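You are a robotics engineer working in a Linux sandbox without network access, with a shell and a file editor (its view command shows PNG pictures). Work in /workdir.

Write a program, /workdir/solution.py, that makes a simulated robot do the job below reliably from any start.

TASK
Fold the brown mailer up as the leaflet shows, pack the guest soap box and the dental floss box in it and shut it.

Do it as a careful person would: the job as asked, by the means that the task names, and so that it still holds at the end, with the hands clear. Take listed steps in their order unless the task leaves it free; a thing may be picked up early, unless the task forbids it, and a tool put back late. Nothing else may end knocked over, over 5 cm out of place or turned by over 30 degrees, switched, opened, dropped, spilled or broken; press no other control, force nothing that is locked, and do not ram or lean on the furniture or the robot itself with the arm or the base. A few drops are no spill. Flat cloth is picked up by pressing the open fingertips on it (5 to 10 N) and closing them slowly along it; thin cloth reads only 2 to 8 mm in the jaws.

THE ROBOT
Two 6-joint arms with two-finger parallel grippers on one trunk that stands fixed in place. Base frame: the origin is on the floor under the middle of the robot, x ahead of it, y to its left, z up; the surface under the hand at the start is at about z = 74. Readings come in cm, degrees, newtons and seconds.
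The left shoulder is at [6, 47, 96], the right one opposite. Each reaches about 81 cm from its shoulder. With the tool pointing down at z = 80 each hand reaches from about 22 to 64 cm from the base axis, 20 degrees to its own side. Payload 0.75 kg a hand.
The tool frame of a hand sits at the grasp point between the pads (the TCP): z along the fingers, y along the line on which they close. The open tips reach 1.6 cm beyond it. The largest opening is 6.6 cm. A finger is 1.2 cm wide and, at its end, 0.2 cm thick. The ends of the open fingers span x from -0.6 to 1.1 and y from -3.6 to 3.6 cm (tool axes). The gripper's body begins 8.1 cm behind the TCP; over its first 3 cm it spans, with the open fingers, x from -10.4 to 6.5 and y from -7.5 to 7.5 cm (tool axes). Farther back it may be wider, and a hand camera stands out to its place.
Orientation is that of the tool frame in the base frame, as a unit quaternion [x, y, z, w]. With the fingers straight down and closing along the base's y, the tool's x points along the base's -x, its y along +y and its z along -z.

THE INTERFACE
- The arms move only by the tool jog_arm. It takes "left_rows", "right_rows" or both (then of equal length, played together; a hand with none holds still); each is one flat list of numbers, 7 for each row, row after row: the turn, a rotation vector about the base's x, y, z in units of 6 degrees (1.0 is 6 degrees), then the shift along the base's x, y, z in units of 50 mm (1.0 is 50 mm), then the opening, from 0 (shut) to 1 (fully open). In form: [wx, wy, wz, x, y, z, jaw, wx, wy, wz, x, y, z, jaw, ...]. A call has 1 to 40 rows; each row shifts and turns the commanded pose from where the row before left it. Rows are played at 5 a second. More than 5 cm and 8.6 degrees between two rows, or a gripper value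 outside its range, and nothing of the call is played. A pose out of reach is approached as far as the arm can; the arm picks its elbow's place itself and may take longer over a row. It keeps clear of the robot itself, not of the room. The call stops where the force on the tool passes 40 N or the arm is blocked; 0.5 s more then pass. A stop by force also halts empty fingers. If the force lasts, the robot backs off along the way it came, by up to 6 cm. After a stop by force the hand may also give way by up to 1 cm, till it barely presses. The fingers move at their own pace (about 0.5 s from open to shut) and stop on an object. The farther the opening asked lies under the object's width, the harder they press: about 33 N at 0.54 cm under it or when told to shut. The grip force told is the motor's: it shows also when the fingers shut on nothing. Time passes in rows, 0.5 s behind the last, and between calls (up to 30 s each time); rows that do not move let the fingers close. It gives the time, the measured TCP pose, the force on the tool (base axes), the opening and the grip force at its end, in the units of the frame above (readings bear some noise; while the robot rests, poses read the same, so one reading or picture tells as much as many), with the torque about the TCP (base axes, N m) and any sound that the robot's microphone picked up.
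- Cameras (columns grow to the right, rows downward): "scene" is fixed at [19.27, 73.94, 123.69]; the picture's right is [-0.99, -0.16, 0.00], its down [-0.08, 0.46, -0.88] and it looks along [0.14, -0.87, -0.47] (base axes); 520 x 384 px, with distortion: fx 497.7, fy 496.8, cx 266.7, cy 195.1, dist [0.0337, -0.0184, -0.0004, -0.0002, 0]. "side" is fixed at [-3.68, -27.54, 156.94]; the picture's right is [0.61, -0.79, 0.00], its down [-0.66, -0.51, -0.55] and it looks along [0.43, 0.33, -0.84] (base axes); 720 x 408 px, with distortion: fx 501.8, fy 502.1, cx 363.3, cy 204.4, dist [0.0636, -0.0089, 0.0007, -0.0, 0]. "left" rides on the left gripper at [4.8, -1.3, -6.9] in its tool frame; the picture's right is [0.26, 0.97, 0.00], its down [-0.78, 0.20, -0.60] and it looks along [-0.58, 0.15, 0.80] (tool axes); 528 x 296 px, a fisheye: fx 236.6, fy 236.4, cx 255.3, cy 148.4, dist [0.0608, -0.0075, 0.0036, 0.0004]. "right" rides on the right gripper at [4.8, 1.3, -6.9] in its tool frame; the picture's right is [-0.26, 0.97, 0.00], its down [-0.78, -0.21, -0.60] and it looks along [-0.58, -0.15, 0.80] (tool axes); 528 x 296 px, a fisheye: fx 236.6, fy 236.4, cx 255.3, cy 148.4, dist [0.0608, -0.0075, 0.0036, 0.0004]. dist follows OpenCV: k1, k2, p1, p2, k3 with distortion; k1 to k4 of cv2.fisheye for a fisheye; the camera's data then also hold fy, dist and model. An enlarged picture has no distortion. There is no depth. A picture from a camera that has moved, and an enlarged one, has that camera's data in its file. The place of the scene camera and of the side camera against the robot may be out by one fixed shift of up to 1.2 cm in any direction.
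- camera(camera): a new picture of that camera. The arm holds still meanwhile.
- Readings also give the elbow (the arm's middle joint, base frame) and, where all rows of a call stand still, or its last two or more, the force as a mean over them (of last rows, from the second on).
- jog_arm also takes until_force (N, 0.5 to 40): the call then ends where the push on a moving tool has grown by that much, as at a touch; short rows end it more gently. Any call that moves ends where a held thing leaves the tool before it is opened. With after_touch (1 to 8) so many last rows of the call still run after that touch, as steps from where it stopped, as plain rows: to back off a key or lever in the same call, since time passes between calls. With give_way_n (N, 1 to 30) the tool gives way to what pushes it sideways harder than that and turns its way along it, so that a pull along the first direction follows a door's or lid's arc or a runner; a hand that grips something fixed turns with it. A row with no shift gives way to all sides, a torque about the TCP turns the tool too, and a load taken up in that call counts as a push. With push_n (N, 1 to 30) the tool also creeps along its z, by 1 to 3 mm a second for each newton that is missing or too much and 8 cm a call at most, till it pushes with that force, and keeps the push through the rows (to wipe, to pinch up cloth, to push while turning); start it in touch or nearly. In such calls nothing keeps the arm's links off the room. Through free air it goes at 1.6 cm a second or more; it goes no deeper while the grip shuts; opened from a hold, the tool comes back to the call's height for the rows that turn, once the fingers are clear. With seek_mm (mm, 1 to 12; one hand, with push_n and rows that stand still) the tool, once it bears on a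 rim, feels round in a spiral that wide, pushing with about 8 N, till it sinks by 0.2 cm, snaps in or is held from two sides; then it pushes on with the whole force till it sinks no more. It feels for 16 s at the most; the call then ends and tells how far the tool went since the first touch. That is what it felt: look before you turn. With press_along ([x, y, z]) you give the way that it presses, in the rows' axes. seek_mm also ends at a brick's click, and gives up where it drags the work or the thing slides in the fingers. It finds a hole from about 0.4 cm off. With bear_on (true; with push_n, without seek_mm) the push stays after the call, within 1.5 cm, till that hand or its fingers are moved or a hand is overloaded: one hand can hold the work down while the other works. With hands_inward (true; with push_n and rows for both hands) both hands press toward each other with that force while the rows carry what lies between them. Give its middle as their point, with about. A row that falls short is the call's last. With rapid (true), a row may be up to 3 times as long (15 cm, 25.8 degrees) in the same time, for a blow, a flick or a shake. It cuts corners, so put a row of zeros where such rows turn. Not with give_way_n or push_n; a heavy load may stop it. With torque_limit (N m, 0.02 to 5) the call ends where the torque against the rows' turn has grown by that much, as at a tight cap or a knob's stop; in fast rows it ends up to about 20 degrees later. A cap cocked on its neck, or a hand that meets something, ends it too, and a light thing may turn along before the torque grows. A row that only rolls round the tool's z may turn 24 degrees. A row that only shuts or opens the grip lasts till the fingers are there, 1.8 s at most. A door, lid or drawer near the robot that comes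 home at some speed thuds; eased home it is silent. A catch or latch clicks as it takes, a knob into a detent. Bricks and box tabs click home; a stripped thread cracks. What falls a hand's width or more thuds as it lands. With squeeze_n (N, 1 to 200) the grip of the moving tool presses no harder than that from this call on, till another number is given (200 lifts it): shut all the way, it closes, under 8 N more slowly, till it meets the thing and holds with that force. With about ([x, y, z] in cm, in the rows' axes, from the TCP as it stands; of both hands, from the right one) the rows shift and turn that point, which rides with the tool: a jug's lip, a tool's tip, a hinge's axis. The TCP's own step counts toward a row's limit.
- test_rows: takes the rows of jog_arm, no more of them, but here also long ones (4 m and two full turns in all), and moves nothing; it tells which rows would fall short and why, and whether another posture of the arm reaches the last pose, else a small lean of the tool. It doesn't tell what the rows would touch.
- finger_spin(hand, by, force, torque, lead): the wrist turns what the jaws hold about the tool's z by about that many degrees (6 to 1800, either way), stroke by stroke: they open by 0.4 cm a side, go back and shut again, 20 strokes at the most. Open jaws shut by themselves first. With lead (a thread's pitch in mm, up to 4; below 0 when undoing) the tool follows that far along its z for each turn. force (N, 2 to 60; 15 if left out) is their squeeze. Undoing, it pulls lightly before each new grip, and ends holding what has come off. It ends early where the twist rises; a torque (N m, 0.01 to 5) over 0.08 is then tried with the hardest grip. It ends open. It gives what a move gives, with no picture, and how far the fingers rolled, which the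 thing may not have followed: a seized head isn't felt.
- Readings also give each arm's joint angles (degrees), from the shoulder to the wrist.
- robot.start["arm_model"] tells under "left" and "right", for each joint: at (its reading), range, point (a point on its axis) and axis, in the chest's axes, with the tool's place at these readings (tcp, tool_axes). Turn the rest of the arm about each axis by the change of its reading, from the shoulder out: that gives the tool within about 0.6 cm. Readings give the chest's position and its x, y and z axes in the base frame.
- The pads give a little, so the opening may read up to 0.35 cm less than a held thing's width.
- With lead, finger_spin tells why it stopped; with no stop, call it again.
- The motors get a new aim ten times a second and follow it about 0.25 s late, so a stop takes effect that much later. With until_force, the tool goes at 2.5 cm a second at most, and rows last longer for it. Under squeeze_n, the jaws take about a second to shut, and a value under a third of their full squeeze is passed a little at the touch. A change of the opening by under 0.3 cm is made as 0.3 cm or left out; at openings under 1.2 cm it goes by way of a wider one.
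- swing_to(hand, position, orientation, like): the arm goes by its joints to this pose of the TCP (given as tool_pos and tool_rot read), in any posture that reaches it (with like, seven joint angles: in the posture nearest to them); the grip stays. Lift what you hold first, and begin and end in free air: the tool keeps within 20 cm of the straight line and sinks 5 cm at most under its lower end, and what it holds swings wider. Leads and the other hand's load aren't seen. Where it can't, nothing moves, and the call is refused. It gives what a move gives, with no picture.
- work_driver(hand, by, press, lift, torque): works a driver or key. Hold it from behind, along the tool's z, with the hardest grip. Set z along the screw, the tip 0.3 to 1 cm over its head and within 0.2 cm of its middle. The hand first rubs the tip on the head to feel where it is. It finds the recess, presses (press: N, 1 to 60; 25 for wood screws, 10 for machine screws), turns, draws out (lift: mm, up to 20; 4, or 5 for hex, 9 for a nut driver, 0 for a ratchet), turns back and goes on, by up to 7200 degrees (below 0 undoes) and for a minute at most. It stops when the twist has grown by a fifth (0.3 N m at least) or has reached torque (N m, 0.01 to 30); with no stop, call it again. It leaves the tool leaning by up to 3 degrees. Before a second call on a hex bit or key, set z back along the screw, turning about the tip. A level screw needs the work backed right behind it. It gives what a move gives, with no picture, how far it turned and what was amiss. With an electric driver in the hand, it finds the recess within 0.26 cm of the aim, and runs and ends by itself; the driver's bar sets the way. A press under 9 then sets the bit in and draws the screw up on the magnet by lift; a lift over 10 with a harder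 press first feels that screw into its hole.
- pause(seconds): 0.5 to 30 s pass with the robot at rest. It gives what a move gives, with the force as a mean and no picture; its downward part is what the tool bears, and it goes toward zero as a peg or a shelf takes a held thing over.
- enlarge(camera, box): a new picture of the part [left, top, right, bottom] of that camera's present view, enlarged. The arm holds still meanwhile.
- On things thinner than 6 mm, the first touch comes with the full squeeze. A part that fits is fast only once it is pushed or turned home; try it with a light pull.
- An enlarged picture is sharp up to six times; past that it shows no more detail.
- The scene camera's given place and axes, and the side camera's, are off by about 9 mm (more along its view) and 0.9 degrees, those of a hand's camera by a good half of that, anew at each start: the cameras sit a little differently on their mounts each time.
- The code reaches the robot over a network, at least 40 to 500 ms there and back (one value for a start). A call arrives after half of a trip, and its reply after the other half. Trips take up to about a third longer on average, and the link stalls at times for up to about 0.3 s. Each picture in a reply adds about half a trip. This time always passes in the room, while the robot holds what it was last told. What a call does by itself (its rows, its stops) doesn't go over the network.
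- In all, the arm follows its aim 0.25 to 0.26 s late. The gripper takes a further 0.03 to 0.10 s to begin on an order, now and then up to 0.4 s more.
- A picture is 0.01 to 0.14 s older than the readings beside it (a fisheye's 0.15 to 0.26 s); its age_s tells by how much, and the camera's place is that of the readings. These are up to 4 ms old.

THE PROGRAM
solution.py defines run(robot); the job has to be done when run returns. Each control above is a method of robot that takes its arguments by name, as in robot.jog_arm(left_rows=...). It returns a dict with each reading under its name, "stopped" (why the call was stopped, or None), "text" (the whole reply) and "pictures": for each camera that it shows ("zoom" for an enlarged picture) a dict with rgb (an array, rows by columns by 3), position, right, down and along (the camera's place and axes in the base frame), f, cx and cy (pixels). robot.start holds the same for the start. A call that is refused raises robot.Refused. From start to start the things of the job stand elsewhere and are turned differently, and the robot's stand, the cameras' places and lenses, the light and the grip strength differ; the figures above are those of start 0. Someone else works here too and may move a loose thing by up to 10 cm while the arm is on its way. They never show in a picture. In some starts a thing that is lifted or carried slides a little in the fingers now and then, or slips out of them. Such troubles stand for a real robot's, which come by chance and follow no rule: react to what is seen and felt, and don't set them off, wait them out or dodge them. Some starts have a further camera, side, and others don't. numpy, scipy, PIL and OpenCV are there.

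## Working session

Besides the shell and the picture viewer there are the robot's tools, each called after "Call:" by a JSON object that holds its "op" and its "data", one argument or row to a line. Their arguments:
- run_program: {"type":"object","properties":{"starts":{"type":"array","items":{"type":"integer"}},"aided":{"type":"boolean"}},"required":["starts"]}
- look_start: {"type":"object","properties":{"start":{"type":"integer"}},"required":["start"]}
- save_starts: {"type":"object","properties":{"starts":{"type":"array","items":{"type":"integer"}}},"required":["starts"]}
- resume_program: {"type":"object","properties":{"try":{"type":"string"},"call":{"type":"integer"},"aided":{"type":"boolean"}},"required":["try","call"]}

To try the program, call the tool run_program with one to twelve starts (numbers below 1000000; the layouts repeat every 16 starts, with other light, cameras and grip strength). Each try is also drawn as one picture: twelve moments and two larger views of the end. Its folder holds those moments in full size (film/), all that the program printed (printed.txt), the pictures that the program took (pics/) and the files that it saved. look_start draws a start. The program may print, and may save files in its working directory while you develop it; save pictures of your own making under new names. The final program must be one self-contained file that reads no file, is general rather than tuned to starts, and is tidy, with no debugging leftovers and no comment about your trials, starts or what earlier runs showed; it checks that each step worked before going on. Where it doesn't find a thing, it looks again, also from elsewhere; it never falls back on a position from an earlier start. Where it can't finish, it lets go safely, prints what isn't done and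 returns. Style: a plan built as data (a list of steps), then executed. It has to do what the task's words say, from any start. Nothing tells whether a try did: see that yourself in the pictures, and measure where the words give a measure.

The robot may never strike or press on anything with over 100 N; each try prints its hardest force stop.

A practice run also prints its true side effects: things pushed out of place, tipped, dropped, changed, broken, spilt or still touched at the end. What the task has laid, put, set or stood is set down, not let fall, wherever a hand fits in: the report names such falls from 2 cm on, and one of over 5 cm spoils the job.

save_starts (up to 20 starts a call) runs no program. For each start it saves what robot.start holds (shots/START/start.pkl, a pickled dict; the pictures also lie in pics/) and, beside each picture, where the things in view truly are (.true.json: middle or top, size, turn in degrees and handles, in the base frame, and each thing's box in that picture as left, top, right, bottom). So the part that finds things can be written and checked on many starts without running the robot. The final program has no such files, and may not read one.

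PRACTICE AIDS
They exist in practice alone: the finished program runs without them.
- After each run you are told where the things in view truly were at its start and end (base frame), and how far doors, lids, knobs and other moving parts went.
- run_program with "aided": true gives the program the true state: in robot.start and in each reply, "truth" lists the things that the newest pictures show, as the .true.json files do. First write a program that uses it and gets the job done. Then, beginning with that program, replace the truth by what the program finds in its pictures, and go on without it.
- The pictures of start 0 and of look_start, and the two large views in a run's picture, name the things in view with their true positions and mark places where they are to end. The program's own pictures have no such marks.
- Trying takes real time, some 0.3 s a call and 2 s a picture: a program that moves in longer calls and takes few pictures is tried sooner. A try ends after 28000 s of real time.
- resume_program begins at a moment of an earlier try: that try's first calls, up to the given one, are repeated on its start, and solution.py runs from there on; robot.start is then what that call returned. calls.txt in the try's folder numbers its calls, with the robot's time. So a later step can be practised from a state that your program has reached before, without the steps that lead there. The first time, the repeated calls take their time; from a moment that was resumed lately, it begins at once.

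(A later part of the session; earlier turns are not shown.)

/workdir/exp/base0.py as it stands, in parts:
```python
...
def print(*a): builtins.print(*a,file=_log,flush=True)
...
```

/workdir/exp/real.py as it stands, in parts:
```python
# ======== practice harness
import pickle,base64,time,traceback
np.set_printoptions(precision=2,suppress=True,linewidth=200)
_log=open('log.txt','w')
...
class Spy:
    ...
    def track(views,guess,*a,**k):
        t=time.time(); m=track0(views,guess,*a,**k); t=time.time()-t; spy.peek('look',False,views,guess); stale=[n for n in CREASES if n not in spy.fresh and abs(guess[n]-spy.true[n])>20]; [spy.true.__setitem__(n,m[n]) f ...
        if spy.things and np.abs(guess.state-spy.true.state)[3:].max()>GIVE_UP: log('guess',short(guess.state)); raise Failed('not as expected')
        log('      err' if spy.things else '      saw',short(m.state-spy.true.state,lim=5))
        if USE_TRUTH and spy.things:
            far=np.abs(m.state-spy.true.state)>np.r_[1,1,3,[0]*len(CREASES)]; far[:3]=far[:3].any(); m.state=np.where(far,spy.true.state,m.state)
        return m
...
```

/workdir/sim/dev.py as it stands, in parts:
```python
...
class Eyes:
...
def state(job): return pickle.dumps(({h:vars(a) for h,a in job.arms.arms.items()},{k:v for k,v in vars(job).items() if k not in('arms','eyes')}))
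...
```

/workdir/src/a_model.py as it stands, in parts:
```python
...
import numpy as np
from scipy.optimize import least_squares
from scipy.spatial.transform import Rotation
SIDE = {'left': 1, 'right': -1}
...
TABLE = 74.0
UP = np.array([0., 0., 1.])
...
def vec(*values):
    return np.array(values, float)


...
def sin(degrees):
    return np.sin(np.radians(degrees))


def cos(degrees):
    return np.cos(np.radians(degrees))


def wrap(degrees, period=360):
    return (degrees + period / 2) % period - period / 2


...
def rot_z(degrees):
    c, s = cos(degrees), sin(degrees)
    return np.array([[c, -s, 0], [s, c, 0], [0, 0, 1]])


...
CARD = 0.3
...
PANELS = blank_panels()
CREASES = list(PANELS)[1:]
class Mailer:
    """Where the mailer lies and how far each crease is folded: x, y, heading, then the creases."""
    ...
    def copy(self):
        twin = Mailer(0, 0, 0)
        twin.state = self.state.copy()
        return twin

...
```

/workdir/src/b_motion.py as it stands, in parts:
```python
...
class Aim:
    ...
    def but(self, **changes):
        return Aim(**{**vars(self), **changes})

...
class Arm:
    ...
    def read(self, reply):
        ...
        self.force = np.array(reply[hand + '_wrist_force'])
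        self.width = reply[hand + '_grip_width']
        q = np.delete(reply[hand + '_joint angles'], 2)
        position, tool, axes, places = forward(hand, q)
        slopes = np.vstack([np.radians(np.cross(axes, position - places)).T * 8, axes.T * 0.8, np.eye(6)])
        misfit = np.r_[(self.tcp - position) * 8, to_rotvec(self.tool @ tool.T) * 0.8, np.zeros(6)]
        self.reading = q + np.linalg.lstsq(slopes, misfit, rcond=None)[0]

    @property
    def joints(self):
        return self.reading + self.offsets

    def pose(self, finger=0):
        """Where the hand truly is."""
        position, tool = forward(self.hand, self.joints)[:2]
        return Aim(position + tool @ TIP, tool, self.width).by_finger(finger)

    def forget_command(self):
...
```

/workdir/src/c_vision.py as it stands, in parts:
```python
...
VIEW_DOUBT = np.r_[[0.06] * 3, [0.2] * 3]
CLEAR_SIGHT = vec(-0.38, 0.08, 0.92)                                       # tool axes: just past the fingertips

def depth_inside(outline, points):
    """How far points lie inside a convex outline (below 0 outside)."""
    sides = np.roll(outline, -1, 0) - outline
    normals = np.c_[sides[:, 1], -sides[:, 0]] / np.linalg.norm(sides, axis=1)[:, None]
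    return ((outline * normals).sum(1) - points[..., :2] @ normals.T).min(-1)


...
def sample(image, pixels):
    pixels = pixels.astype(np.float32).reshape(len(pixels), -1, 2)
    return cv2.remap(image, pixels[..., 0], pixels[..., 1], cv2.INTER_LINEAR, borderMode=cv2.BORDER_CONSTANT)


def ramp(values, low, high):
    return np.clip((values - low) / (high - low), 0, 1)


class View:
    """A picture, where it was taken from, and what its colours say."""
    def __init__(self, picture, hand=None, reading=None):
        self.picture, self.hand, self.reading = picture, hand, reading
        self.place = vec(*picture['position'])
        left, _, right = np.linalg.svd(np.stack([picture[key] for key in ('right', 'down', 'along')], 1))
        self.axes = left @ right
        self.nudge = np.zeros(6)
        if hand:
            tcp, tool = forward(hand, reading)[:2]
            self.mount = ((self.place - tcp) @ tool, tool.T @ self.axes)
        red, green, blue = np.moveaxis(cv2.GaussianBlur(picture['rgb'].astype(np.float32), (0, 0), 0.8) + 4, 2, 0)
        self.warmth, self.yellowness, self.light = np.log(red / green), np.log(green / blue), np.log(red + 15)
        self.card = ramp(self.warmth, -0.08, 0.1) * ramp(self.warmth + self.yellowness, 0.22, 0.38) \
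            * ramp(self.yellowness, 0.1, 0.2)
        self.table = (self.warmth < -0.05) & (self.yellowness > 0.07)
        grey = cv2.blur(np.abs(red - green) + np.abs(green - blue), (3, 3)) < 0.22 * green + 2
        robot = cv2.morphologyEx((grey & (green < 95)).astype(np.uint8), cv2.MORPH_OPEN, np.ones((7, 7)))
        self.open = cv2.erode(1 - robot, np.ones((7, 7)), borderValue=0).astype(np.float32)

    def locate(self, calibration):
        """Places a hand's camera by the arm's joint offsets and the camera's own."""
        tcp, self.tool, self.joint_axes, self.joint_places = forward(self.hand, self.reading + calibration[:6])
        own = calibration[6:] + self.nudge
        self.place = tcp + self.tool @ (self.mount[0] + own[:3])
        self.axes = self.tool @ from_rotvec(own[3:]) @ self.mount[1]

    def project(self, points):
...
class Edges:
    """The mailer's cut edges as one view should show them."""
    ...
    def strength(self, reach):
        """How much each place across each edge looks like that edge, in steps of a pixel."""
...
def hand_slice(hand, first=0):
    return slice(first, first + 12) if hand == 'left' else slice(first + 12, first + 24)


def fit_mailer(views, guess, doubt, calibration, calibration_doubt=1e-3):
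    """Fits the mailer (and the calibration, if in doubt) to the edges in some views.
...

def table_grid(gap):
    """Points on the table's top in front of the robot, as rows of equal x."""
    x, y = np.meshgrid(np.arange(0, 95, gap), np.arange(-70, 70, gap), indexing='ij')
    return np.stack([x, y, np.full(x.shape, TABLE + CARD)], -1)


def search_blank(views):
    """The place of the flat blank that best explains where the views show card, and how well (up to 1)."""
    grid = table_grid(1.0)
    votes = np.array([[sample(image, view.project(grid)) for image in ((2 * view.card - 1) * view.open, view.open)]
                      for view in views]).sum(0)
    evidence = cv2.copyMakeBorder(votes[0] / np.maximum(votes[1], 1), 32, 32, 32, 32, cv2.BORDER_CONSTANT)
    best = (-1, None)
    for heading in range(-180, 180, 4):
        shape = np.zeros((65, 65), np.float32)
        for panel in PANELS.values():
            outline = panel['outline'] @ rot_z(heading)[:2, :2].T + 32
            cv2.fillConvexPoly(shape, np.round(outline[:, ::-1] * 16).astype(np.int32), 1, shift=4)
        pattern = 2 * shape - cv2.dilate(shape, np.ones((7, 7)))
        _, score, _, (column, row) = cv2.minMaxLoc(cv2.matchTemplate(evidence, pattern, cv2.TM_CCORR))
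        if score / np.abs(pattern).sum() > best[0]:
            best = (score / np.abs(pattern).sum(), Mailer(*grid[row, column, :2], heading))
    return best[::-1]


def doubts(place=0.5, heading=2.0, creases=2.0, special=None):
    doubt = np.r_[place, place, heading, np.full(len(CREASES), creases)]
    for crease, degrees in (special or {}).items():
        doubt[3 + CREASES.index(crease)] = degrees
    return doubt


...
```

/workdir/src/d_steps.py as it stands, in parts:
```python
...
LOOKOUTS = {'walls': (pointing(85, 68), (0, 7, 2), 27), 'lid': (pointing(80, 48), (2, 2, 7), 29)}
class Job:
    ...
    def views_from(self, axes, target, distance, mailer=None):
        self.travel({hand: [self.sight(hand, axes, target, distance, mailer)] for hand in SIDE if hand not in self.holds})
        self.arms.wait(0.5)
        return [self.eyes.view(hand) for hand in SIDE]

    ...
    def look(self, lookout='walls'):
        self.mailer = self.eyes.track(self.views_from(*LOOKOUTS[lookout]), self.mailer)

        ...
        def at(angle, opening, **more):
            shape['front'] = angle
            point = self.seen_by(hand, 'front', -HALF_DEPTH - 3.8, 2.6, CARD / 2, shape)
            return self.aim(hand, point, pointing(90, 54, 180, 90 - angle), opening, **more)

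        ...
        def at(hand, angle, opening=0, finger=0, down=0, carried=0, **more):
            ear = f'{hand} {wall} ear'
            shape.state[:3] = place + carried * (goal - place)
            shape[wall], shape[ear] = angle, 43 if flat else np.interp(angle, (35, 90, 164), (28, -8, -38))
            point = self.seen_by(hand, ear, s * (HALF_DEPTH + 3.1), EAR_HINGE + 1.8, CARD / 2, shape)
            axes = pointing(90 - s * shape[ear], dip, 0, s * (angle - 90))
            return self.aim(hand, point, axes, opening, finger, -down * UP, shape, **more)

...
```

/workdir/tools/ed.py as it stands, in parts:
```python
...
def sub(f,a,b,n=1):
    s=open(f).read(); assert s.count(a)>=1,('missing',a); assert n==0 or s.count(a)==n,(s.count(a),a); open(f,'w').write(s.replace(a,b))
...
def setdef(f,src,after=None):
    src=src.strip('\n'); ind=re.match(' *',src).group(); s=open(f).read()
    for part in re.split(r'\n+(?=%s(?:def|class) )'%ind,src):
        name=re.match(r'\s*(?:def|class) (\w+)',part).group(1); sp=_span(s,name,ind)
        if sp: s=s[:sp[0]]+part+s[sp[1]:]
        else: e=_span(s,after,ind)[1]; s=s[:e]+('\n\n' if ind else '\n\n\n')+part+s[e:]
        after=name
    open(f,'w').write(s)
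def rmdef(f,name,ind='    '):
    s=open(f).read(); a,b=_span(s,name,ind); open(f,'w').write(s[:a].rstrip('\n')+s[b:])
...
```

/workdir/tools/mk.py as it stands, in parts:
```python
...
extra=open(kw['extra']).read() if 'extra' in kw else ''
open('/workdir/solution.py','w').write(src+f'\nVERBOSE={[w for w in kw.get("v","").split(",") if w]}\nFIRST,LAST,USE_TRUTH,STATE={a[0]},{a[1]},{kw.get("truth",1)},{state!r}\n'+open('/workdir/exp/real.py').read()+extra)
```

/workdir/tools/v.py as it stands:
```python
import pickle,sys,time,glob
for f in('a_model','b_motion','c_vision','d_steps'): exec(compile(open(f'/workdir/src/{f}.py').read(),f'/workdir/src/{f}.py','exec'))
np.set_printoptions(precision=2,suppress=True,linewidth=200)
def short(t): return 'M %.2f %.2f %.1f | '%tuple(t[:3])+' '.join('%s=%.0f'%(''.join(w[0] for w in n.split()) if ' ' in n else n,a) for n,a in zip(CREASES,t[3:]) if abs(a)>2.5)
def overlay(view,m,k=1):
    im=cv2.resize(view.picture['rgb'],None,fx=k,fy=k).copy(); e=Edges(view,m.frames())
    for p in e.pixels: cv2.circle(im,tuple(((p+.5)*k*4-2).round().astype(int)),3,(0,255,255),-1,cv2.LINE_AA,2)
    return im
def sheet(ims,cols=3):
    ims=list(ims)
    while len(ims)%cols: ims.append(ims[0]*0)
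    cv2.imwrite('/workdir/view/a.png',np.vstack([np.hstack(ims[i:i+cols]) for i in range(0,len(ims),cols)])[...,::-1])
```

```bash
cd /workdir && export OMP_NUM_THREADS=1 && cat tools/ed.py | head -30 && tools/e <<'EOF'
rmdef(M,'spring')
s=open(M).read()
s+='''

# ---------------------------------------------------------------- the goods

GOODS = {'guest soap box': vec(6.8, 4.4, 1.8), 'dental floss box': vec(5.2, 4.0, 1.7)}


class Good:
    """One of the small boxes: the middle of its underside, and the heading of its long side."""

    def __init__(self, name, place, heading):
        self.name, self.size, self.place, self.heading = name, GOODS[name], vec(*place), heading

    def corners(self):
        return (corners((-0.5, 0.5), (-0.5, 0.5), (0, 1)) * self.size) @ rot_z(self.heading).T + self.place
'''
open(M,'w').write(s)
sub(V,'''        self.table = (self.warmth < -0.05) & (self.yellowness > 0.07)
''','''        self.tint = {'guest soap box': ramp(self.warmth - self.yellowness, 0.04, 0.14) * ramp(self.warmth, 0.05, 0.13),
                     'dental floss box': ramp(-self.warmth - self.yellowness, 0.12, 0.24) * ramp(-self.yellowness, -0.05, 0.02)}
        self.table = ramp(self.yellowness - self.warmth, 0.14, 0.26) * ramp(-self.warmth, -0.03, 0.04) \\
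            * ramp(self.yellowness, 0, 0.09)
''')
setdef(V,'''def table_grid(gap):
    pass
''')
rmdef(V,'table_grid')
setdef(V,'''def search_blank(views):
    """The place of the flat blank that best explains where the views show card, and how well (up to 1)."""
    evidence = cv2.copyMakeBorder(from_above(views, lambda view: 2 * view.card - 1), 32, 32, 32, 32, cv2.BORDER_CONSTANT)
    best = (-1, None)
    for heading in range(-180, 180, 4):
        shape = np.zeros((65, 65), np.float32)
        for panel in PANELS.values():
            outline = panel['outline'] @ rot_z(heading)[:2, :2].T + 32
            cv2.fillConvexPoly(shape, np.round(outline[:, ::-1] * 16).astype(np.int32), 1, shift=4)
        pattern = 2 * shape - cv2.dilate(shape, np.ones((7, 7)))
        _, score, _, (column, row) = cv2.minMaxLoc(cv2.matchTemplate(evidence, pattern, cv2.TM_CCORR))
        if score / np.abs(pattern).sum() > best[0]:
            best = (score / np.abs(pattern).sum(), Mailer(*GRID[row, column, :2], heading))
    return best[::-1]
''')
sub(V,'''def search_blank(views):''','''GRID = np.stack(np.meshgrid(np.arange(0., 95), np.arange(-75., 76), TABLE, indexing='ij'), -1)[:, :, 0]


def from_above(views, image_of, height=CARD):
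    """A map of the table, one cell a centimetre: the mean of what the views show at each place."""
    votes = np.array([[sample(image, view.project(GRID + height * UP)) for image in (image_of(view) * view.open, view.open)]
                      for view in views]).sum(0)
    return votes[0] / np.maximum(votes[1], 1)


def search_blank(views):''')
sub(V,'''def doubts(''','''def search_good(views, name):
    """Roughly where some views show a good: a patch of its colour with table or card all round it."""
    own = cv2.blur(from_above(views, lambda view: view.tint[name], 1.4), (3, 3))
    ground = from_above(views, lambda view: np.maximum(view.table, view.card), 1.4)
    around = (cv2.blur(ground, (15, 15)) * 225 - cv2.blur(ground, (9, 9)) * 81) / 144
    _, score, _, (column, row) = cv2.minMaxLoc(cv2.blur(own, (3, 3)) * ramp(around, 0.2, 0.6))
    return GRID[row, column] if score > 0.12 else None


def fit_good(view, name, place):
    """Fits a good's outline to one view. Returns the good and how much of that outline is filled."""
    centre = place + GOODS[name][2] / 2 * UP
    window = view.project(centre + corners((-6.5, 6.5), (-6.5, 6.5), (0,)))
    (left, top), (right, bottom) = np.clip([window.min(0), window.max(0)], 0, view.card.shape[::-1]).astype(int)
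    gap = max(1, (right - left) // 90)
    part = np.s_[top:bottom:gap, left:right:gap]
    if view.tint[name][part].sum() < 20:
        return Good(name, place, 0), 0.0
    pixels = np.stack(np.mgrid[part][::-1], -1).astype(float)
    others = np.maximum.reduce([view.table[part], view.card[part]] + [view.tint[key][part] for key in GOODS if key != name])
    pale = ramp(view.light[part], 4.6, 4.9)
    evidence = np.maximum(view.tint[name][part], pale * (1 - others)) - others

    def outline(values):
        seen = view.project(Good(name, (*values[:2], place[2]), 20 * values[2]).corners())
        return ramp(depth_inside(cv2.convexHull(seen.astype(np.float32))[:, 0].astype(float), pixels), -gap, gap)

    def refined(values, reach, rounds):
        return minimize(lambda v: -(outline(v) * evidence).sum(), values, method='Nelder-Mead',
                        options=dict(initial_simplex=values + reach * np.eye(4, 3), maxfev=rounds))

    best = min((refined(vec(*place[:2], heading / 20), 1, 40) for heading in (0, 45, 90, 135)), key=lambda fit: fit.fun)
    values = refined(best.x, 0.3, 50).x
    return Good(name, (*values[:2], place[2]), 20 * values[2]), \\
        (outline(values) * evidence).sum() / max(outline(values).sum(), 1)


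def doubts(''')
sub(M,'from scipy.optimize import least_squares','from scipy.optimize import minimize')
s=open('/workdir/exp/real.py').read().replace('import pickle,base64,time,traceback','import pickle,base64,time,traceback\nfrom scipy.optimize import least_squares'); open('/workdir/exp/real.py','w').write(s)
EOF
cat >> tools/v.py <<'EOF'
def load(r):
    vs=[View(*v) for v in r['views']]
    for v in vs:
        if v.hand: v.locate(r['cal'][hand_slice(v.hand)])
    return vs
def records(*names):
    for n in names:
        for d in sorted(glob.glob(f'/workdir/runs/{n}*/views.pkl')):
            for r in pickle.load(open(d,'rb')): yield d.split('/')[-2],r
def M(s): m=Mailer(0,0,0); m.state=np.array(s,float); return m
EOF
cat > /tmp/i3.py <<'EOF'
exec(open('/workdir/tools/v.py').read())
import json
ims=[];E=[]
for n in range(16):
    S=pickle.load(open(f'/workdir/shots/{n}/start.pkl','rb')); vs={c:View(p) for c,p in S['pictures'].items()}
    T={t['name']:t for c in vs for t in json.load(open(f'/workdir/shots/{n}/pics/000_{c}.true.json'))['things']}
    use=[v for c,v in vs.items() if c!='side']
    o=''
    for g in GOODS:
        p=search_good(use,g); t=T[g]; o+=' | %s'%(None if p is None else (p[:2]-t['centre'][:2]).round(1))
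        if p is not None:
            t0=time.time(); G,f=fit_good(vs['left' if p[1]>0 else 'right'],g,p); o+=' %s %.0f f%.2f %.2fs'%((G.place[:2]-t['centre'][:2]).round(1),wrap(G.heading-t['yaw'],180),f,time.time()-t0)
    print(n,o)
    ims.append((np.stack([from_above(use,lambda v:v.card),from_above(use,lambda v:v.table),from_above(use,lambda v:1-np.maximum(v.card,v.table))],-1)[::-1,::-1]*255).astype(np.uint8))
sheet([cv2.resize(i,None,fx=2,fy=2) for i in ims],4)
EOF
python3 /tmp/i3.py
```

```text
# helpers for editing: sub(file, old, new); setdef(file, source) replaces or adds methods/functions by name
import re
def sub(f,a,b,n=1):
    s=open(f).read(); assert s.count(a)>=1,('missing',a); assert n==0 or s.count(a)==n,(s.count(a),a); open(f,'w').write(s.replace(a,b))
def _span(s,name,ind):
    m=list(re.finditer(r'^%s(def|class) %s\b'%(ind,name),s,re.M))
    if not m: return None
    assert len(m)==1,name; m=m[0]
    e=re.search(r'\n+(?= {0,%d}[^\s])'%len(ind),s[m.end():]); return m.start(),(m.end()+e.start() if e else len(s.rstrip()))
def setdef(f,src,after=None):
    src=src.strip('\n'); ind=re.match(' *',src).group(); s=open(f).read()
    for part in re.split(r'\n+(?=%s(?:def|class) )'%ind,src):
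        name=re.match(r'\s*(?:def|class) (\w+)',part).group(1); sp=_span(s,name,ind)
        if sp: s=s[:sp[0]]+part+s[sp[1]:]
        else: e=_span(s,after,ind)[1]; s=s[:e]+('\n\n' if ind else '\n\n\n')+part+s[e:]
        after=name
    open(f,'w').write(s)
def rmdef(f,name,ind='    '):
    s=open(f).read(); a,b=_span(s,name,ind); open(f,'w').write(s[:a].rstrip('\n')+s[b:])
def plan(src,f='src/d_steps.py'):
    s=open(f).read(); open(f,'w').write(s[:s.index('\nPLAN = ')]+'\nPLAN = '+src.strip()+'\n')
M,B,V,D=('src/%s.py'%n for n in('a_model','b_motion','c_vision','d_steps'))Traceback (most recent call last):
  File "<stdin>", line 2, in <module>
  File "<string>", line 19, in rmdef
TypeError: cannot unpack non-iterable NoneType object
Traceback (most recent call last):
  File "/tmp/i3.py", line 9, in <module>
    for g in GOODS:
             ^^^^^
NameError: name 'GOODS' is not defined
```

View /workdir/view/a.png

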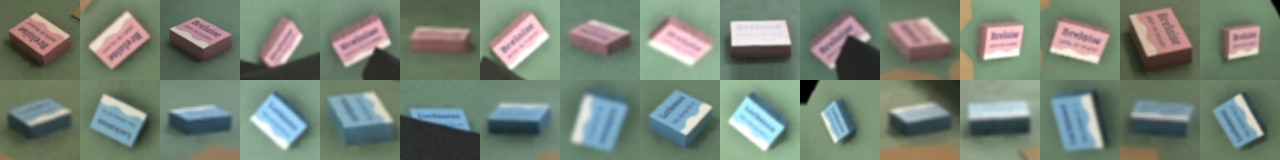

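```bash
cd /workdir && export OMP_NUM_THREADS=1 && cat > tools/e <<'EOF'
#!/bin/bash
# all-or-nothing edit; the script is kept in /tmp/last_e.py (rerun: tools/e < /tmp/last_e.py after a sed)
cd /workdir; cat > /tmp/new_e.py; cp /tmp/new_e.py /tmp/last_e.py; rm -rf /tmp/bak; mkdir /tmp/bak; cp -r src exp/real.py sim/dev.py /tmp/bak/
cat tools/ed.py /tmp/last_e.py > /tmp/run_e.py; python3 /tmp/run_e.py 2>&1 | tail -2 | cut -c1-300; if [ ${PIPESTATUS[0]} != 0 ]; then cp /tmp/bak/src/*.py src/; cp /tmp/bak/real.py exp/; cp /tmp/bak/dev.py sim/; echo ROLLED BACK; exit 1; fi
EOF
sed -i "s/s=open(f).read(); a,b=_span(s,name,ind); open/s=open(f).read(); a,b=_span(s,name,ind) or _span(s,name,''); open/" tools/ed.py && tools/e <<'EOF'
rmdef(M,'spring')
s=open(M).read()
s+='''

# ---------------------------------------------------------------- the goods

GOODS = {'guest soap box': vec(6.8, 4.4, 1.8), 'dental floss box': vec(5.2, 4.0, 1.7)}


class Good:
    """One of the small boxes: the middle of its underside, and the heading of its long side."""

    def __init__(self, name, place, heading):
        self.name, self.size, self.place, self.heading = name, GOODS[name], vec(*place), heading

    def corners(self):
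        return (corners((-0.5, 0.5), (-0.5, 0.5), (0, 1)) * self.size) @ rot_z(self.heading).T + self.place
'''
open(M,'w').write(s)
sub(V,'''        self.table = (self.warmth < -0.05) & (self.yellowness > 0.07)
''','''        self.tint = {'guest soap box': ramp(self.warmth - self.yellowness, 0.04, 0.14) * ramp(self.warmth, 0.05, 0.13),
                     'dental floss box': ramp(-self.warmth - self.yellowness, 0.12, 0.24) * ramp(-self.yellowness, -0.05, 0.02)}
        self.table = ramp(self.yellowness - self.warmth, 0.14, 0.26) * ramp(-self.warmth, -0.03, 0.04) \\
            * ramp(self.yellowness, 0, 0.09)
''')
rmdef(V,'table_grid')
sub(V,'''    grid = table_grid(1.0)
    votes = np.array([[sample(image, view.project(grid)) for image in ((2 * view.card - 1) * view.open, view.open)]
                      for view in views]).sum(0)
    evidence = cv2.copyMakeBorder(votes[0] / np.maximum(votes[1], 1), 32''','''    evidence = cv2.copyMakeBorder(from_above(views, lambda view: 2 * view.card - 1), 32''')
sub(V,'Mailer(*grid[row','Mailer(*GRID[row')
sub(V,'''def search_blank(views):''','''GRID = np.stack(np.meshgrid(np.arange(0., 95), np.arange(-75., 76), TABLE, indexing='ij'), -1)[:, :, 0]


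def from_above(views, image_of, height=CARD):
    """A map of the table, one cell a centimetre: the mean of what the views show at each place."""
    votes = np.array([[sample(image, view.project(GRID + height * UP)) for image in (image_of(view) * view.open, view.open)]
                      for view in views]).sum(0)
    return votes[0] / np.maximum(votes[1], 1)


def search_blank(views):''')
sub(V,'''def doubts(''','''def search_good(views, name):
    """Roughly where some views show a good: a patch of its colour with table or card all round it."""
    own = cv2.blur(from_above(views, lambda view: view.tint[name], 1.4), (3, 3))
    ground = from_above(views, lambda view: np.maximum(view.table, view.card), 1.4)
    around = (cv2.blur(ground, (15, 15)) * 225 - cv2.blur(ground, (9, 9)) * 81) / 144
    _, score, _, (column, row) = cv2.minMaxLoc(cv2.blur(own, (3, 3)) * ramp(around, 0.2, 0.6))
    return GRID[row, column] if score > 0.12 else None


def fit_good(view, name, place):
    """Fits a good's outline to one view. Returns the good and how much of that outline is filled."""
    centre = place + GOODS[name][2] / 2 * UP
    window = view.project(centre + corners((-6.5, 6.5), (-6.5, 6.5), (0,)))
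    (left, top), (right, bottom) = np.clip([window.min(0), window.max(0)], 0, view.card.shape[::-1]).astype(int)
    gap = max(1, (right - left) // 90)
    part = np.s_[top:bottom:gap, left:right:gap]
    if view.tint[name][part].sum() < 20:
        return Good(name, place, 0), 0.0
    pixels = np.stack(np.mgrid[part][::-1], -1).astype(float)
    others = np.maximum.reduce([view.table[part], view.card[part]] + [view.tint[key][part] for key in GOODS if key != name])
    pale = ramp(view.light[part], 4.6, 4.9)
    evidence = np.maximum(view.tint[name][part], pale * (1 - others)) - others

    def outline(values):
        seen = view.project(Good(name, (*values[:2], place[2]), 20 * values[2]).corners())
        return ramp(depth_inside(cv2.convexHull(seen.astype(np.float32))[:, 0].astype(float), pixels), -gap, gap)

    def refined(values, reach, rounds):
        return minimize(lambda v: -(outline(v) * evidence).sum(), values, method='Nelder-Mead',
                        options=dict(initial_simplex=values + reach * np.eye(4, 3), maxfev=rounds))

    best = min((refined(vec(*place[:2], heading / 20), 1, 40) for heading in (0, 45, 90, 135)), key=lambda fit: fit.fun)
    values = refined(best.x, 0.3, 50).x
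    return Good(name, (*values[:2], place[2]), 20 * values[2]), \\
        (outline(values) * evidence).sum() / max(outline(values).sum(), 1)


def doubts(''')
sub(M,'from scipy.optimize import least_squares','from scipy.optimize import minimize')
sub('exp/real.py','import pickle,base64,time,traceback','import pickle,base64,time,traceback\nfrom scipy.optimize import least_squares')
EOF
rm -f view/a.png; python3 /tmp/i3.py
```

```text
0  | [0.  1.2] [0.3 1.2] -1 f0.99 0.14s | [ 0.5 -0.4] [0.5 0.2] 1 f0.86 0.16s
1  | [-0.9  1.2] [-2.5 -3. ] -4 f0.94 0.08s | [0.6 2.3] [1.2 1.2] 0 f0.97 0.11s
2  | [ 0.2 -2.1] [ 0.4 -0.9] 1 f0.99 0.12s | [-1.8 -1.9] [-1.8 -1.9] -81 f0.00 0.00s
3  | [ 0.8 -0.4] [3.1 0.7] -4 f1.00 0.06s | [ 2.2 -1. ] [1.6 0.1] -0 f0.98 0.11s
4  | [-1.8 -1.8] [-2.4 -0.4] -1 f0.82 0.10s | [-0.5  7.3] [14.2 15.4] 25 f0.00 0.10s
5  | [-0.1 -0.4] [-0.4  0.3] 1 f0.98 0.12s | [0.3 1.7] [-0.2  1.3] 1 f0.92 0.13s
6  | [0.5 1.4] [1.6 2. ] 1 f0.99 0.08s | [0.4 1.5] [ 0.9 -1.4] 4 f0.91 0.08s
7  | [-1.1 -0.3] [ 0.5 -0.7] -1 f1.00 0.12s | [-0.5 -1.9] [ 1.4 -1.5] 1 f0.92 0.16s
8  | [-1.9 -2. ] [-0.7 -1.6] -3 f0.95 0.10s | [ 0.4 -1.2] [ 2.6 -1.5] 1 f0.92 0.19s
9  | [ 1.4 -0.1] [-0.6 -0. ] 1 f0.92 0.11s | [-0.5  1.1] [ 0.  -0.1] -6 f0.98 0.13s
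10  | [ 1.5 -2.1] [ 2.3 -0.9] -2 f0.98 0.12s | [-1.9 -0.3] [-1.3 -0.5] -4 f0.94 0.10s
11  | [0.2 1.4] [-0.2  2.7] 1 f0.99 0.13s | [ 1.5 -6.6] [ 2.  -5.9] 15 f0.97 0.09s
12  | [ 4.6 11.5] [18.6 14.2] -2 f0.00 0.08s | [0.8 2. ] [ 1.4 -0.6] -3 f0.95 0.15s
13  | [-1.4 -0.9] [-1.1 -1.5] 1 f0.97 0.10s | [ 0.6 -1. ] [ 2.  -1.3] -2 f0.96 0.14s
14  | [-0.9 -0.7] [-1.3 -1.5] 1 f0.78 0.11s | [-2.5  1.4] [-0.7  1.6] 3 f0.86 0.14s
15  | [-0.5  0. ] [-1.3  1.1] 3 f0.97 0.09s | [0.1 0.6] [ 0.5 -0.2] 3 f0.92 0.10s
```

View /workdir/view/a.png

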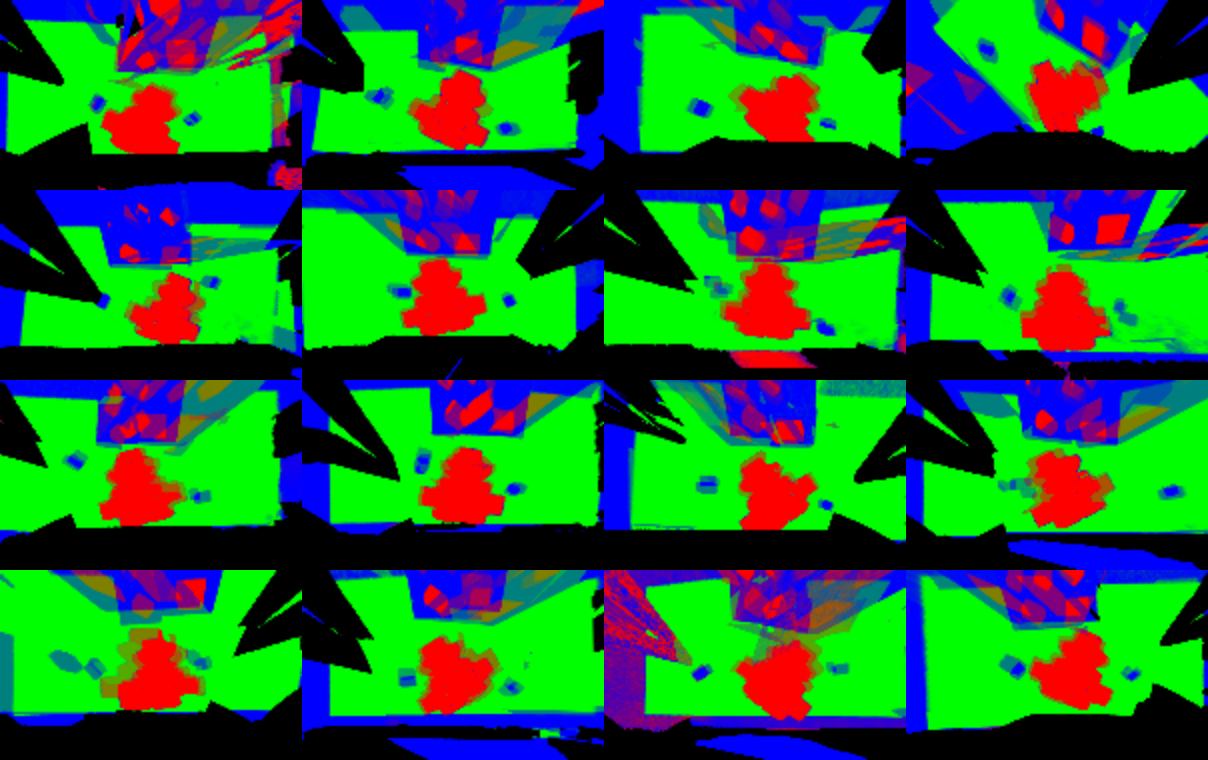

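```bash
cd /workdir && export OMP_NUM_THREADS=1 && tools/e <<'EOF'
sub(V,'''def doubts(''','''RIMS = np.array([[np.interp(np.linspace(0, len(ring) - 1, (len(ring) - 1) * (36 // (len(ring) - 1)) + 1)[
    np.minimum(np.arange(36), (len(ring) - 1) * (36 // (len(ring) - 1)))], np.arange(len(ring)), column) for column in ring.T]
    for ring in (np.vstack([panel['outline'], panel['outline'][:1]]) for panel in PANELS.values())])


def coverage(views, frames):
    """The card less the other things (cm2) that the views show inside the mailer's outline."""
    axes, shifts = (np.array(part) for part in zip(*frames.values()))
    rims, total = np.einsum('pij,pjn->pni', axes[:, :, :2], RIMS) + shifts[:, None], 0
    for view in views:
        mask = np.zeros(view.evidence.shape, np.uint8)
        for rim in np.clip((view.project(rims) - 1) / 3 * 16, -9999, 9999).astype(np.int32):
            cv2.fillPoly(mask, [rim], 1, shift=4)
        total += view.evidence[mask > 0].sum() / 9
    return total


def likeness(views, mailer):
    """How well a shape of the mailer explains some views, by its outline and its edges."""
    frames = mailer.frames()
    found = [Edges(view, frames) for view in views]
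    return coverage(views, frames) \\
        + sum((1.5 * np.tanh(edges.strength(2).max(1)) - 0.6).sum() for edges in found if len(edges.index))


def other_shapes(mailer, part):
    """The mailer with one part folded in all the ways it can be; a side is three creases."""
    if part in SIDE:
        names = [f'{part} {name}' for name in ('outer', 'top', 'inner')]
        settings = [(outer, share * curl, (1 - share) * curl) for outer in range(0, 91, 6)
                    for curl, share in zip(range(0, 181, 12), np.linspace(0.3, 0.5, 16))]
    else:
        names, settings = [part], np.arange(0, 131, 4 if 'ear' in part or 'wing' in part else 2.5)[:, None]
    return [mailer.but(dict(zip(names, setting))) for setting in settings]


def other_place(views, mailer):
    """The mailer moved to where its outline covers the most card."""
    def moved(step):
        twin = mailer.copy()
        twin.state[:3] += step * (1, 1, 5)
        return twin

    def misfit(step):
        return -coverage(views, moved(step).frames())

    starts = sorted(corners(range(-12, 13, 4), range(-12, 13, 4), range(-8, 9, 4)), key=misfit)[:4]
    return moved(min((minimize(misfit, start, method='Nelder-Mead',
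                               options=dict(initial_simplex=start + 2 * np.eye(4, 3), maxfev=60)) for start in starts),
                     key=lambda fit: fit.fun).x)


def doubts(''')
sub(V,'''borderValue=0).astype(np.float32)
''','''borderValue=0).astype(np.float32)
        self.evidence = cv2.resize((2 * self.card + sum(self.tint.values()) - 1) * self.open, None, fx=1 / 3, fy=1 / 3,
                                   interpolation=cv2.INTER_AREA)
''')
sub(M,'''    @property
    def axes(self):''','''    def but(self, folds):
        twin = self.copy()
        for crease, degrees in folds.items():
            twin[crease] = degrees
        return twin

    @property
    def axes(self):''')
setdef(V,'''    def track(self, views, guess, unsure=()):
        """The mailer as it is seen, given how it is expected and which of its parts may be otherwise."""
        def fitted(start):
            mailer, _, share = fit_mailer(views, start, doubts(0.6, 3, 5), self.calibration)
            return likeness(views, mailer), share, mailer

        def better(best, start):
            if np.all(np.abs(start.state - best[2].state) < doubts(0.3, 2, 5)):
                return best
            rival = fitted(start)
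            return rival if rival[0] > best[0] + 4 else best

        best = fitted(guess)
        for _ in range(3):
            before = best
            for part in unsure:
                best = better(best, max(other_shapes(best[2], part), key=lambda shape: likeness(views, shape)))
            if best[1] < SURE_SHARE:
                best = better(best, other_place(views, best[2]))
                best = better(best, other_place(views, guess))
            if best is before:
                break
        return best[2], best[1]
''')
sub(V,'CLEAR_SIGHT = ','SURE_SHARE = 0.6\nCLEAR_SIGHT = ')
sub(D,"self.mailer = self.eyes.track(self.views_from(*LOOKOUTS[lookout]), self.mailer)","self.mailer = self.eyes.track(self.views_from(*LOOKOUTS[lookout]), self.mailer)[0]")
EOF
cat > /tmp/t1.py <<'EOF'
exec(open('/workdir/tools/v.py').read())
from multiprocessing import Pool
R=[(d,r) for d,r in records('044','046','048','051','052','053','054') if r['kind']=='track']
def part(c): return c.split()[0] if c.split()[-1] in('outer','top','inner') else c
def one(k):
    d,r=R[k]; vs=load(r); e=Eyes(None,None); e.calibration=r['cal']; T=M(r['true']); rng=np.random.default_rng(k)
    ref,sh=e.track(vs,T); o='%s %d sh %.2f L %.0f'%(d[:3],r['step'],sh,likeness(vs,ref))
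    t=time.time(); m,s2=e.track(vs,ref,sorted({part(c) for c in CREASES})); o+=' all %.0fs'%(time.time()-t)
    if np.abs(m.state-ref.state).max()>6: o+=' DRIFT '+short(m.state-T.state)
    for j in range(3):
        g=ref.copy(); a=rng.uniform(0,360); g.state[:3]+=np.r_[cos(a),sin(a),rng.uniform(-3,3)]*(2,5,10)[j]; t=time.time(); m,s2=e.track(vs,g)
        if np.any(np.abs(m.state-ref.state)>doubts(.4,2,9)): o+=' LOST%d sh %.2f '%(j,s2)+short(m.state-ref.state)
    return o+' %.1fs'%(time.time()-t)
for o in Pool(2).imap(one,range(len(R))): print(o[:230])
EOF
python3 /tmp/t1.py
```

```text
044 1 sh 0.88 L 957 all 5s 0.6s
044 2 sh 0.90 L 1431 all 4s 0.7s
044 3 sh 0.91 L 1447 all 4s 0.6s
044 4 sh 0.93 L 971 all 5s 0.6s
044 5 sh 0.89 L 963 all 4s 0.6s
044 6 sh 0.81 L 1326 all 5s 0.7s
044 7 sh 0.82 L 1349 all 4s 0.6s
044 8 sh 0.83 L 1021 all 10s 0.6s
044 9 sh 0.80 L 1004 all 5s 0.7s
044 10 sh 0.78 L 1712 all 4s 0.6s
044 11 sh 0.71 L 1699 all 4s 0.7s
044 12 sh 0.66 L 1697 all 4s 0.7s
044 13 sh 0.76 L 1537 all 4s 0.6s
044 14 sh 0.74 L 1517 all 4s 0.6s
044 15 sh 0.69 L 1515 all 4s 0.6s
044 1 sh 0.80 L 998 all 4s 0.6s
044 2 sh 0.80 L 1427 all 4s 0.6s
044 3 sh 0.80 L 1564 all 4s 0.6s
044 4 sh 0.85 L 1009 all 4s 0.6s
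044 5 sh 0.79 L 1007 all 5s 0.6s
044 6 sh 0.79 L 1357 all 5s 0.8s
044 7 sh 0.81 L 1449 all 4s 0.6s
044 8 sh 0.77 L 1071 all 9s 0.6s
044 9 sh 0.74 L 1045 all 5s 0.7s
044 10 sh 0.63 L 1747 all 9s DRIFT M 0.27 -0.20 -0.1 | lfe=11 lo=41 lt=45 li=63 0.7s
044 11 sh 0.68 L 1779 all 9s DRIFT M 0.30 -0.24 -0.1 | lfe=11 lo=54 lt=45 li=63 0.6s
044 12 sh 0.59 L 1781 all 10s DRIFT M 0.30 -0.28 -0.1 | lfe=-3 lo=42 lt=45 li=63 rbe=-3 1.3s
046 16 sh 0.75 L 1045 all 8s DRIFT M -0.16 0.21 -0.7 | lbe=-49 0.7s
046 17 sh 0.65 L 884 all 4s 0.7s
048 16 sh 0.69 L 1037 all 8s DRIFT M -0.06 0.18 -0.6 | lbe=-49 0.8s
048 17 sh 0.66 L 1044 all 8s DRIFT M -0.03 0.03 -0.7 | lbe=-4 rbe=-47 rt=3 0.8s
051 16 sh 0.71 L 1034 all 4s 0.7s
051 17 sh 0.63 L 1004 all 8s DRIFT M -0.16 0.08 -0.3 | li=-6 rbe=-55 rfe=-3 0.6s
052 18 sh 0.75 L 895 all 4s 0.6s
052 19 sh 0.50 L 818 all 13s DRIFT M -0.05 0.14 -0.1 | tuck=-48 lfe=-77 rbe=22 rt=-56 ri=-40 1.0s
053 19 sh 0.61 L 840 all 4s 0.7s
053 20 sh 0.78 L 326 all 4s LOST1 sh 0.70 M 0.10 0.03 -0.6 | lfe=-11 0.6s
054 19 sh 0.83 L 477 all 9s DRIFT M 0.02 0.03 -0.5 | lfe=-81 lt=-25 li=-4 0.6s
054 20 sh 0.73 L 405 all 9s DRIFT M 0.09 0.02 -0.0 | lbe=-10 lo=-3 lt=-23 li=-3 rw=3 0.7s
054 21 sh 0.84 L 586 all 7s DRIFT M -0.06 0.14 0.3 | front=-3 lw=6 lt=-55 li=-29 0.6s
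054 22 sh 0.63 L 480 all 7s DRIFT M -0.11 0.06 -1.0 | lt=-55 li=-29 rfe=-3 ro=-14 rt=-48 ri=-32 0.6s
```

```bash
cd /workdir && export OMP_NUM_THREADS=1 && cat >> tools/v.py <<'EOF'
def overlay(view,m,k=1,crop=None):
    im=(255*(cv2.resize(view.picture['rgb'],None,fx=k,fy=k)/255)**.7).astype(np.uint8); e=Edges(view,m.frames())
    if len(e.index):
        for p,s in zip(e.pixels,np.tanh(e.strength(2).max(1))): cv2.circle(im,tuple(((p+.5)*k*4-2).round().astype(int)),4,(0,255,255) if s>.4 else (255,0,255),-1,cv2.LINE_AA,2)
    if crop: im=cv2.getRectSubPix(im,crop,tuple(map(float,view.project(m.at(1,0,5))*k)))
    return im
EOF
cat > /tmp/t2.py <<'EOF'
exec(open('/workdir/tools/v.py').read())
ims=[]
for n,st,h,p in[('046',16,0,'left back ear'),('054',21,0,'left'),('052',19,1,'tuck'),('051',17,1,'right back ear')]:
    r=[r for d,r in records(n) if r['step']==st][0]; vs=load(r); e=Eyes(None,None); e.calibration=r['cal']
    a,_=e.track(vs,M(r['true'])); b,_=e.track(vs,a,[p]); print(p,[[round(f) for f in(coverage([v],m.frames()),likeness([v],m)-coverage([v],m.frames()))] for v in vs for m in(a,b)])
    ims+=[overlay(vs[h],m,1.5,(330,330)) for m in(a,b)]
sheet(ims,4)
EOF
python3 /tmp/t2.py
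```

```text
left back ear [[323, 117], [322, 123], [596, 10], [596, 10]]
left [[167, 56], [167, 64], [342, 19], [343, 19]]
tuck [[625, -3], [627, -3], [167, 29], [167, 48]]
right back ear [[621, 5], [621, 3], [302, 75], [302, 84]]
```

View /workdir/view/a.png

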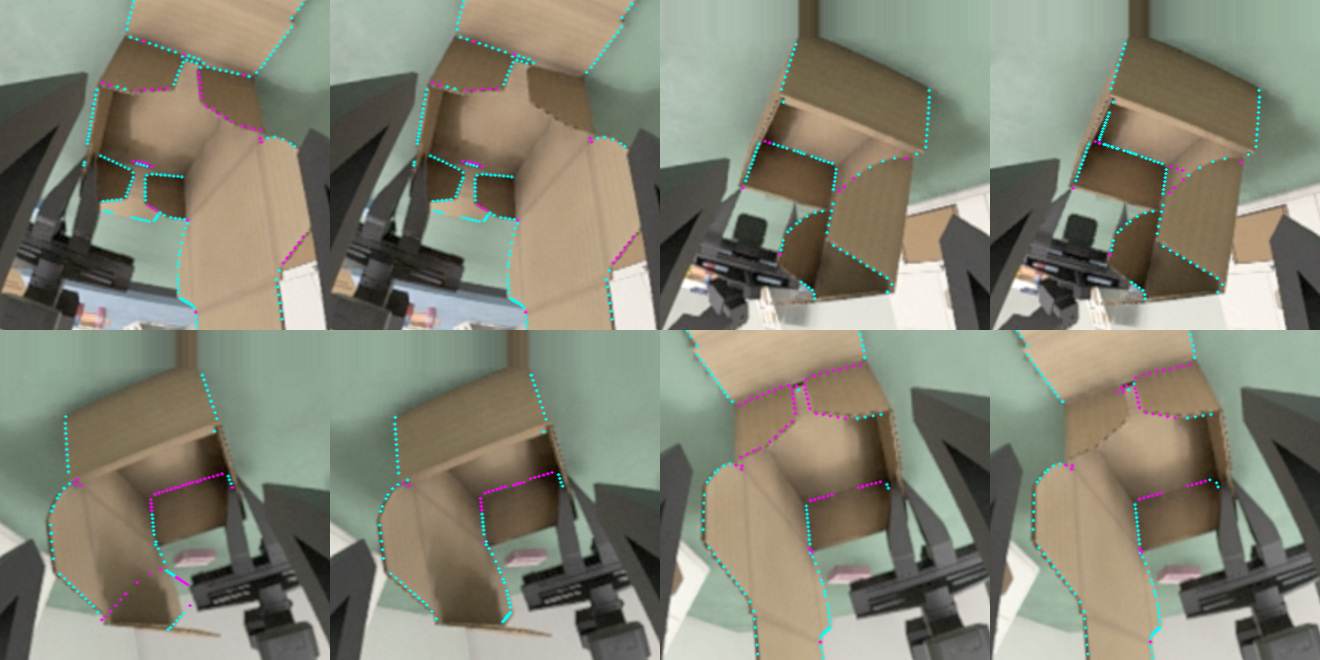

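```bash
cd /workdir && export OMP_NUM_THREADS=1 && tools/e <<'EOF'
sub(V,'def strength(self, reach):','def strength(self, reach, roughly=False):')
sub(V,'''        shade = np.where(self.cut_shows[:, None], np.maximum(darker, 0), np.abs(darker) * 0.7)
''','''        shade = np.abs(darker) if roughly else np.where(self.cut_shows[:, None], np.maximum(darker, 0), np.abs(darker) * 0.7)
''')
setdef(V,'''    def support(self):
        """Points for the edges that are seen less points for those that are not; each spot counts once."""
        if not len(self.index):
            return 0
        apart = np.linalg.norm(self.pixels[:, None] - self.pixels, axis=2)
        return ((1.5 * np.tanh(1.3 * self.strength(3, True).max(1)) - 0.6) / ramp(apart, 4, 1).sum(1)).sum()
''',after='strength')
setdef(V,'''def likeness(views, mailer):
    """How well a shape of the mailer explains some views, by its outline and its edges."""
    frames = mailer.frames()
    return coverage(views, frames) + sum(Edges(view, frames).support() for view in views)
''')
sub(V,"np.linspace(0.3, 0.5, 16))]","np.linspace(0.3, 0.5, 16)) if outer < 70 or curl > 130]")
s=open(V).read(); a=s.index('RIMS = '); b=s.index('def coverage')
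s=s[:a]+'''def rim(outline, count=36):
    """Points round an outline, its corners among them."""
    steps = np.minimum(np.arange(count) / (count // len(outline)), len(outline))
    return [np.interp(steps, range(len(outline) + 1), [*column, column[0]]) for column in outline.T]


RIMS = np.array([rim(panel['outline']) for panel in PANELS.values()])


'''+s[b:]
s=s.replace("for rim in np.clip","for ring in np.clip").replace("cv2.fillPoly(mask, [rim]","cv2.fillPoly(mask, [ring]")
open(V,'w').write(s)
EOF
cat > /tmp/t1.py <<'EOF'
exec(open('/workdir/tools/v.py').read())
from multiprocessing import Pool
R=[(d,r) for d,r in records('044','046','048','051','052','053','054') if r['kind']=='track']
def part(c): return c.split()[0] if c.split()[-1] in('outer','top','inner') else c
def one(k):
    d,r=R[k]; vs=load(r); e=Eyes(None,None); e.calibration=r['cal']; T=M(r['true']); rng=np.random.default_rng(k)
    ref,sh=e.track(vs,T); o=''
    m,s2=e.track(vs,ref,sorted({part(c) for c in CREASES}))
    if np.abs(m.state-ref.state).max()>6: o+=' DRIFT '+short(m.state-T.state)[18:]
    for c in CREASES:
        if ref[c]>8 and (part(c)==c or 'inner' in c):
            g=ref.but({n:0 if ref[c]<50 else 30 for n in CREASES if part(n)==part(c)}); m,_=e.track(vs,g,[part(c)])
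            if abs(m[c]-ref[c])>6: o+=' %s:%.0f/%.0f'%(''.join(w[0] for w in c.split()),m[c],ref[c])
    return o and '%s %d sh %.2f'%(d[:3],r['step'],sh)+o
for o in Pool(2).imap(one,range(len(R))):
    if o: print(o[:230])
EOF
python3 /tmp/t1.py
```

```text
044 13 sh 0.76 rbe:30/89
044 14 sh 0.74 rbe:30/88
044 15 sh 0.69 rbe:32/88
044 2 sh 0.80 DRIFT  ro=78 rt=60 ri=74
044 3 sh 0.80 DRIFT | lo=90 lt=65 li=77
044 10 sh 0.63 DRIFT | lfe=-6 lo=42 lt=45 li=63
044 11 sh 0.68 DRIFT | lfe=-5 lo=54 lt=45 li=63
044 12 sh 0.59 DRIFT | lfe=-3 lo=54 lt=45 li=63 rbe=-3
048 17 sh 0.66 li:65/72
051 17 sh 0.63 lfe:30/89
052 18 sh 0.75 lfe:30/89 rbe:77/89 rfe:79/89 ri:81/90
052 19 sh 0.50 DRIFT  tuck=-50 lfe=-12 lo=6 t:72/126 lbe:30/89 lfe:124/80 rbe:30/89 rfe:128/89 ri:73/91
053 19 sh 0.61 lbe:30/89 lfe:30/80 rbe:78/89 rfe:77/89 ri:82/90
053 20 sh 0.78 lbe:112/89 lfe:30/90 rw:0/9
054 19 sh 0.83 DRIFT  front=16 lbe=-10 rbe=-7 ro=-6 rt=-16 ri=-7 f:105/89 lbe:75/89 lfe:0/89 rbe:81/89 rfe:124/89 ri:78/90
054 20 sh 0.73 DRIFT  front=16 lid=3 rbe=-9 f:105/89 lbe:79/89 lfe:0/89 li:78/85 rbe:30/89 rfe:124/89 ri:70/91
054 21 sh 0.84 t:131/71 lbe:30/89 lfe:75/89 lw:120/105 rbe:30/90
054 22 sh 0.63 DRIFT  | tuck=3 lfe=-9 rfe=-3 rw=3 ro=11 rt=3 ri=3 lbe:81/89 lfe:81/89 li:73/85 ri:81/90
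```

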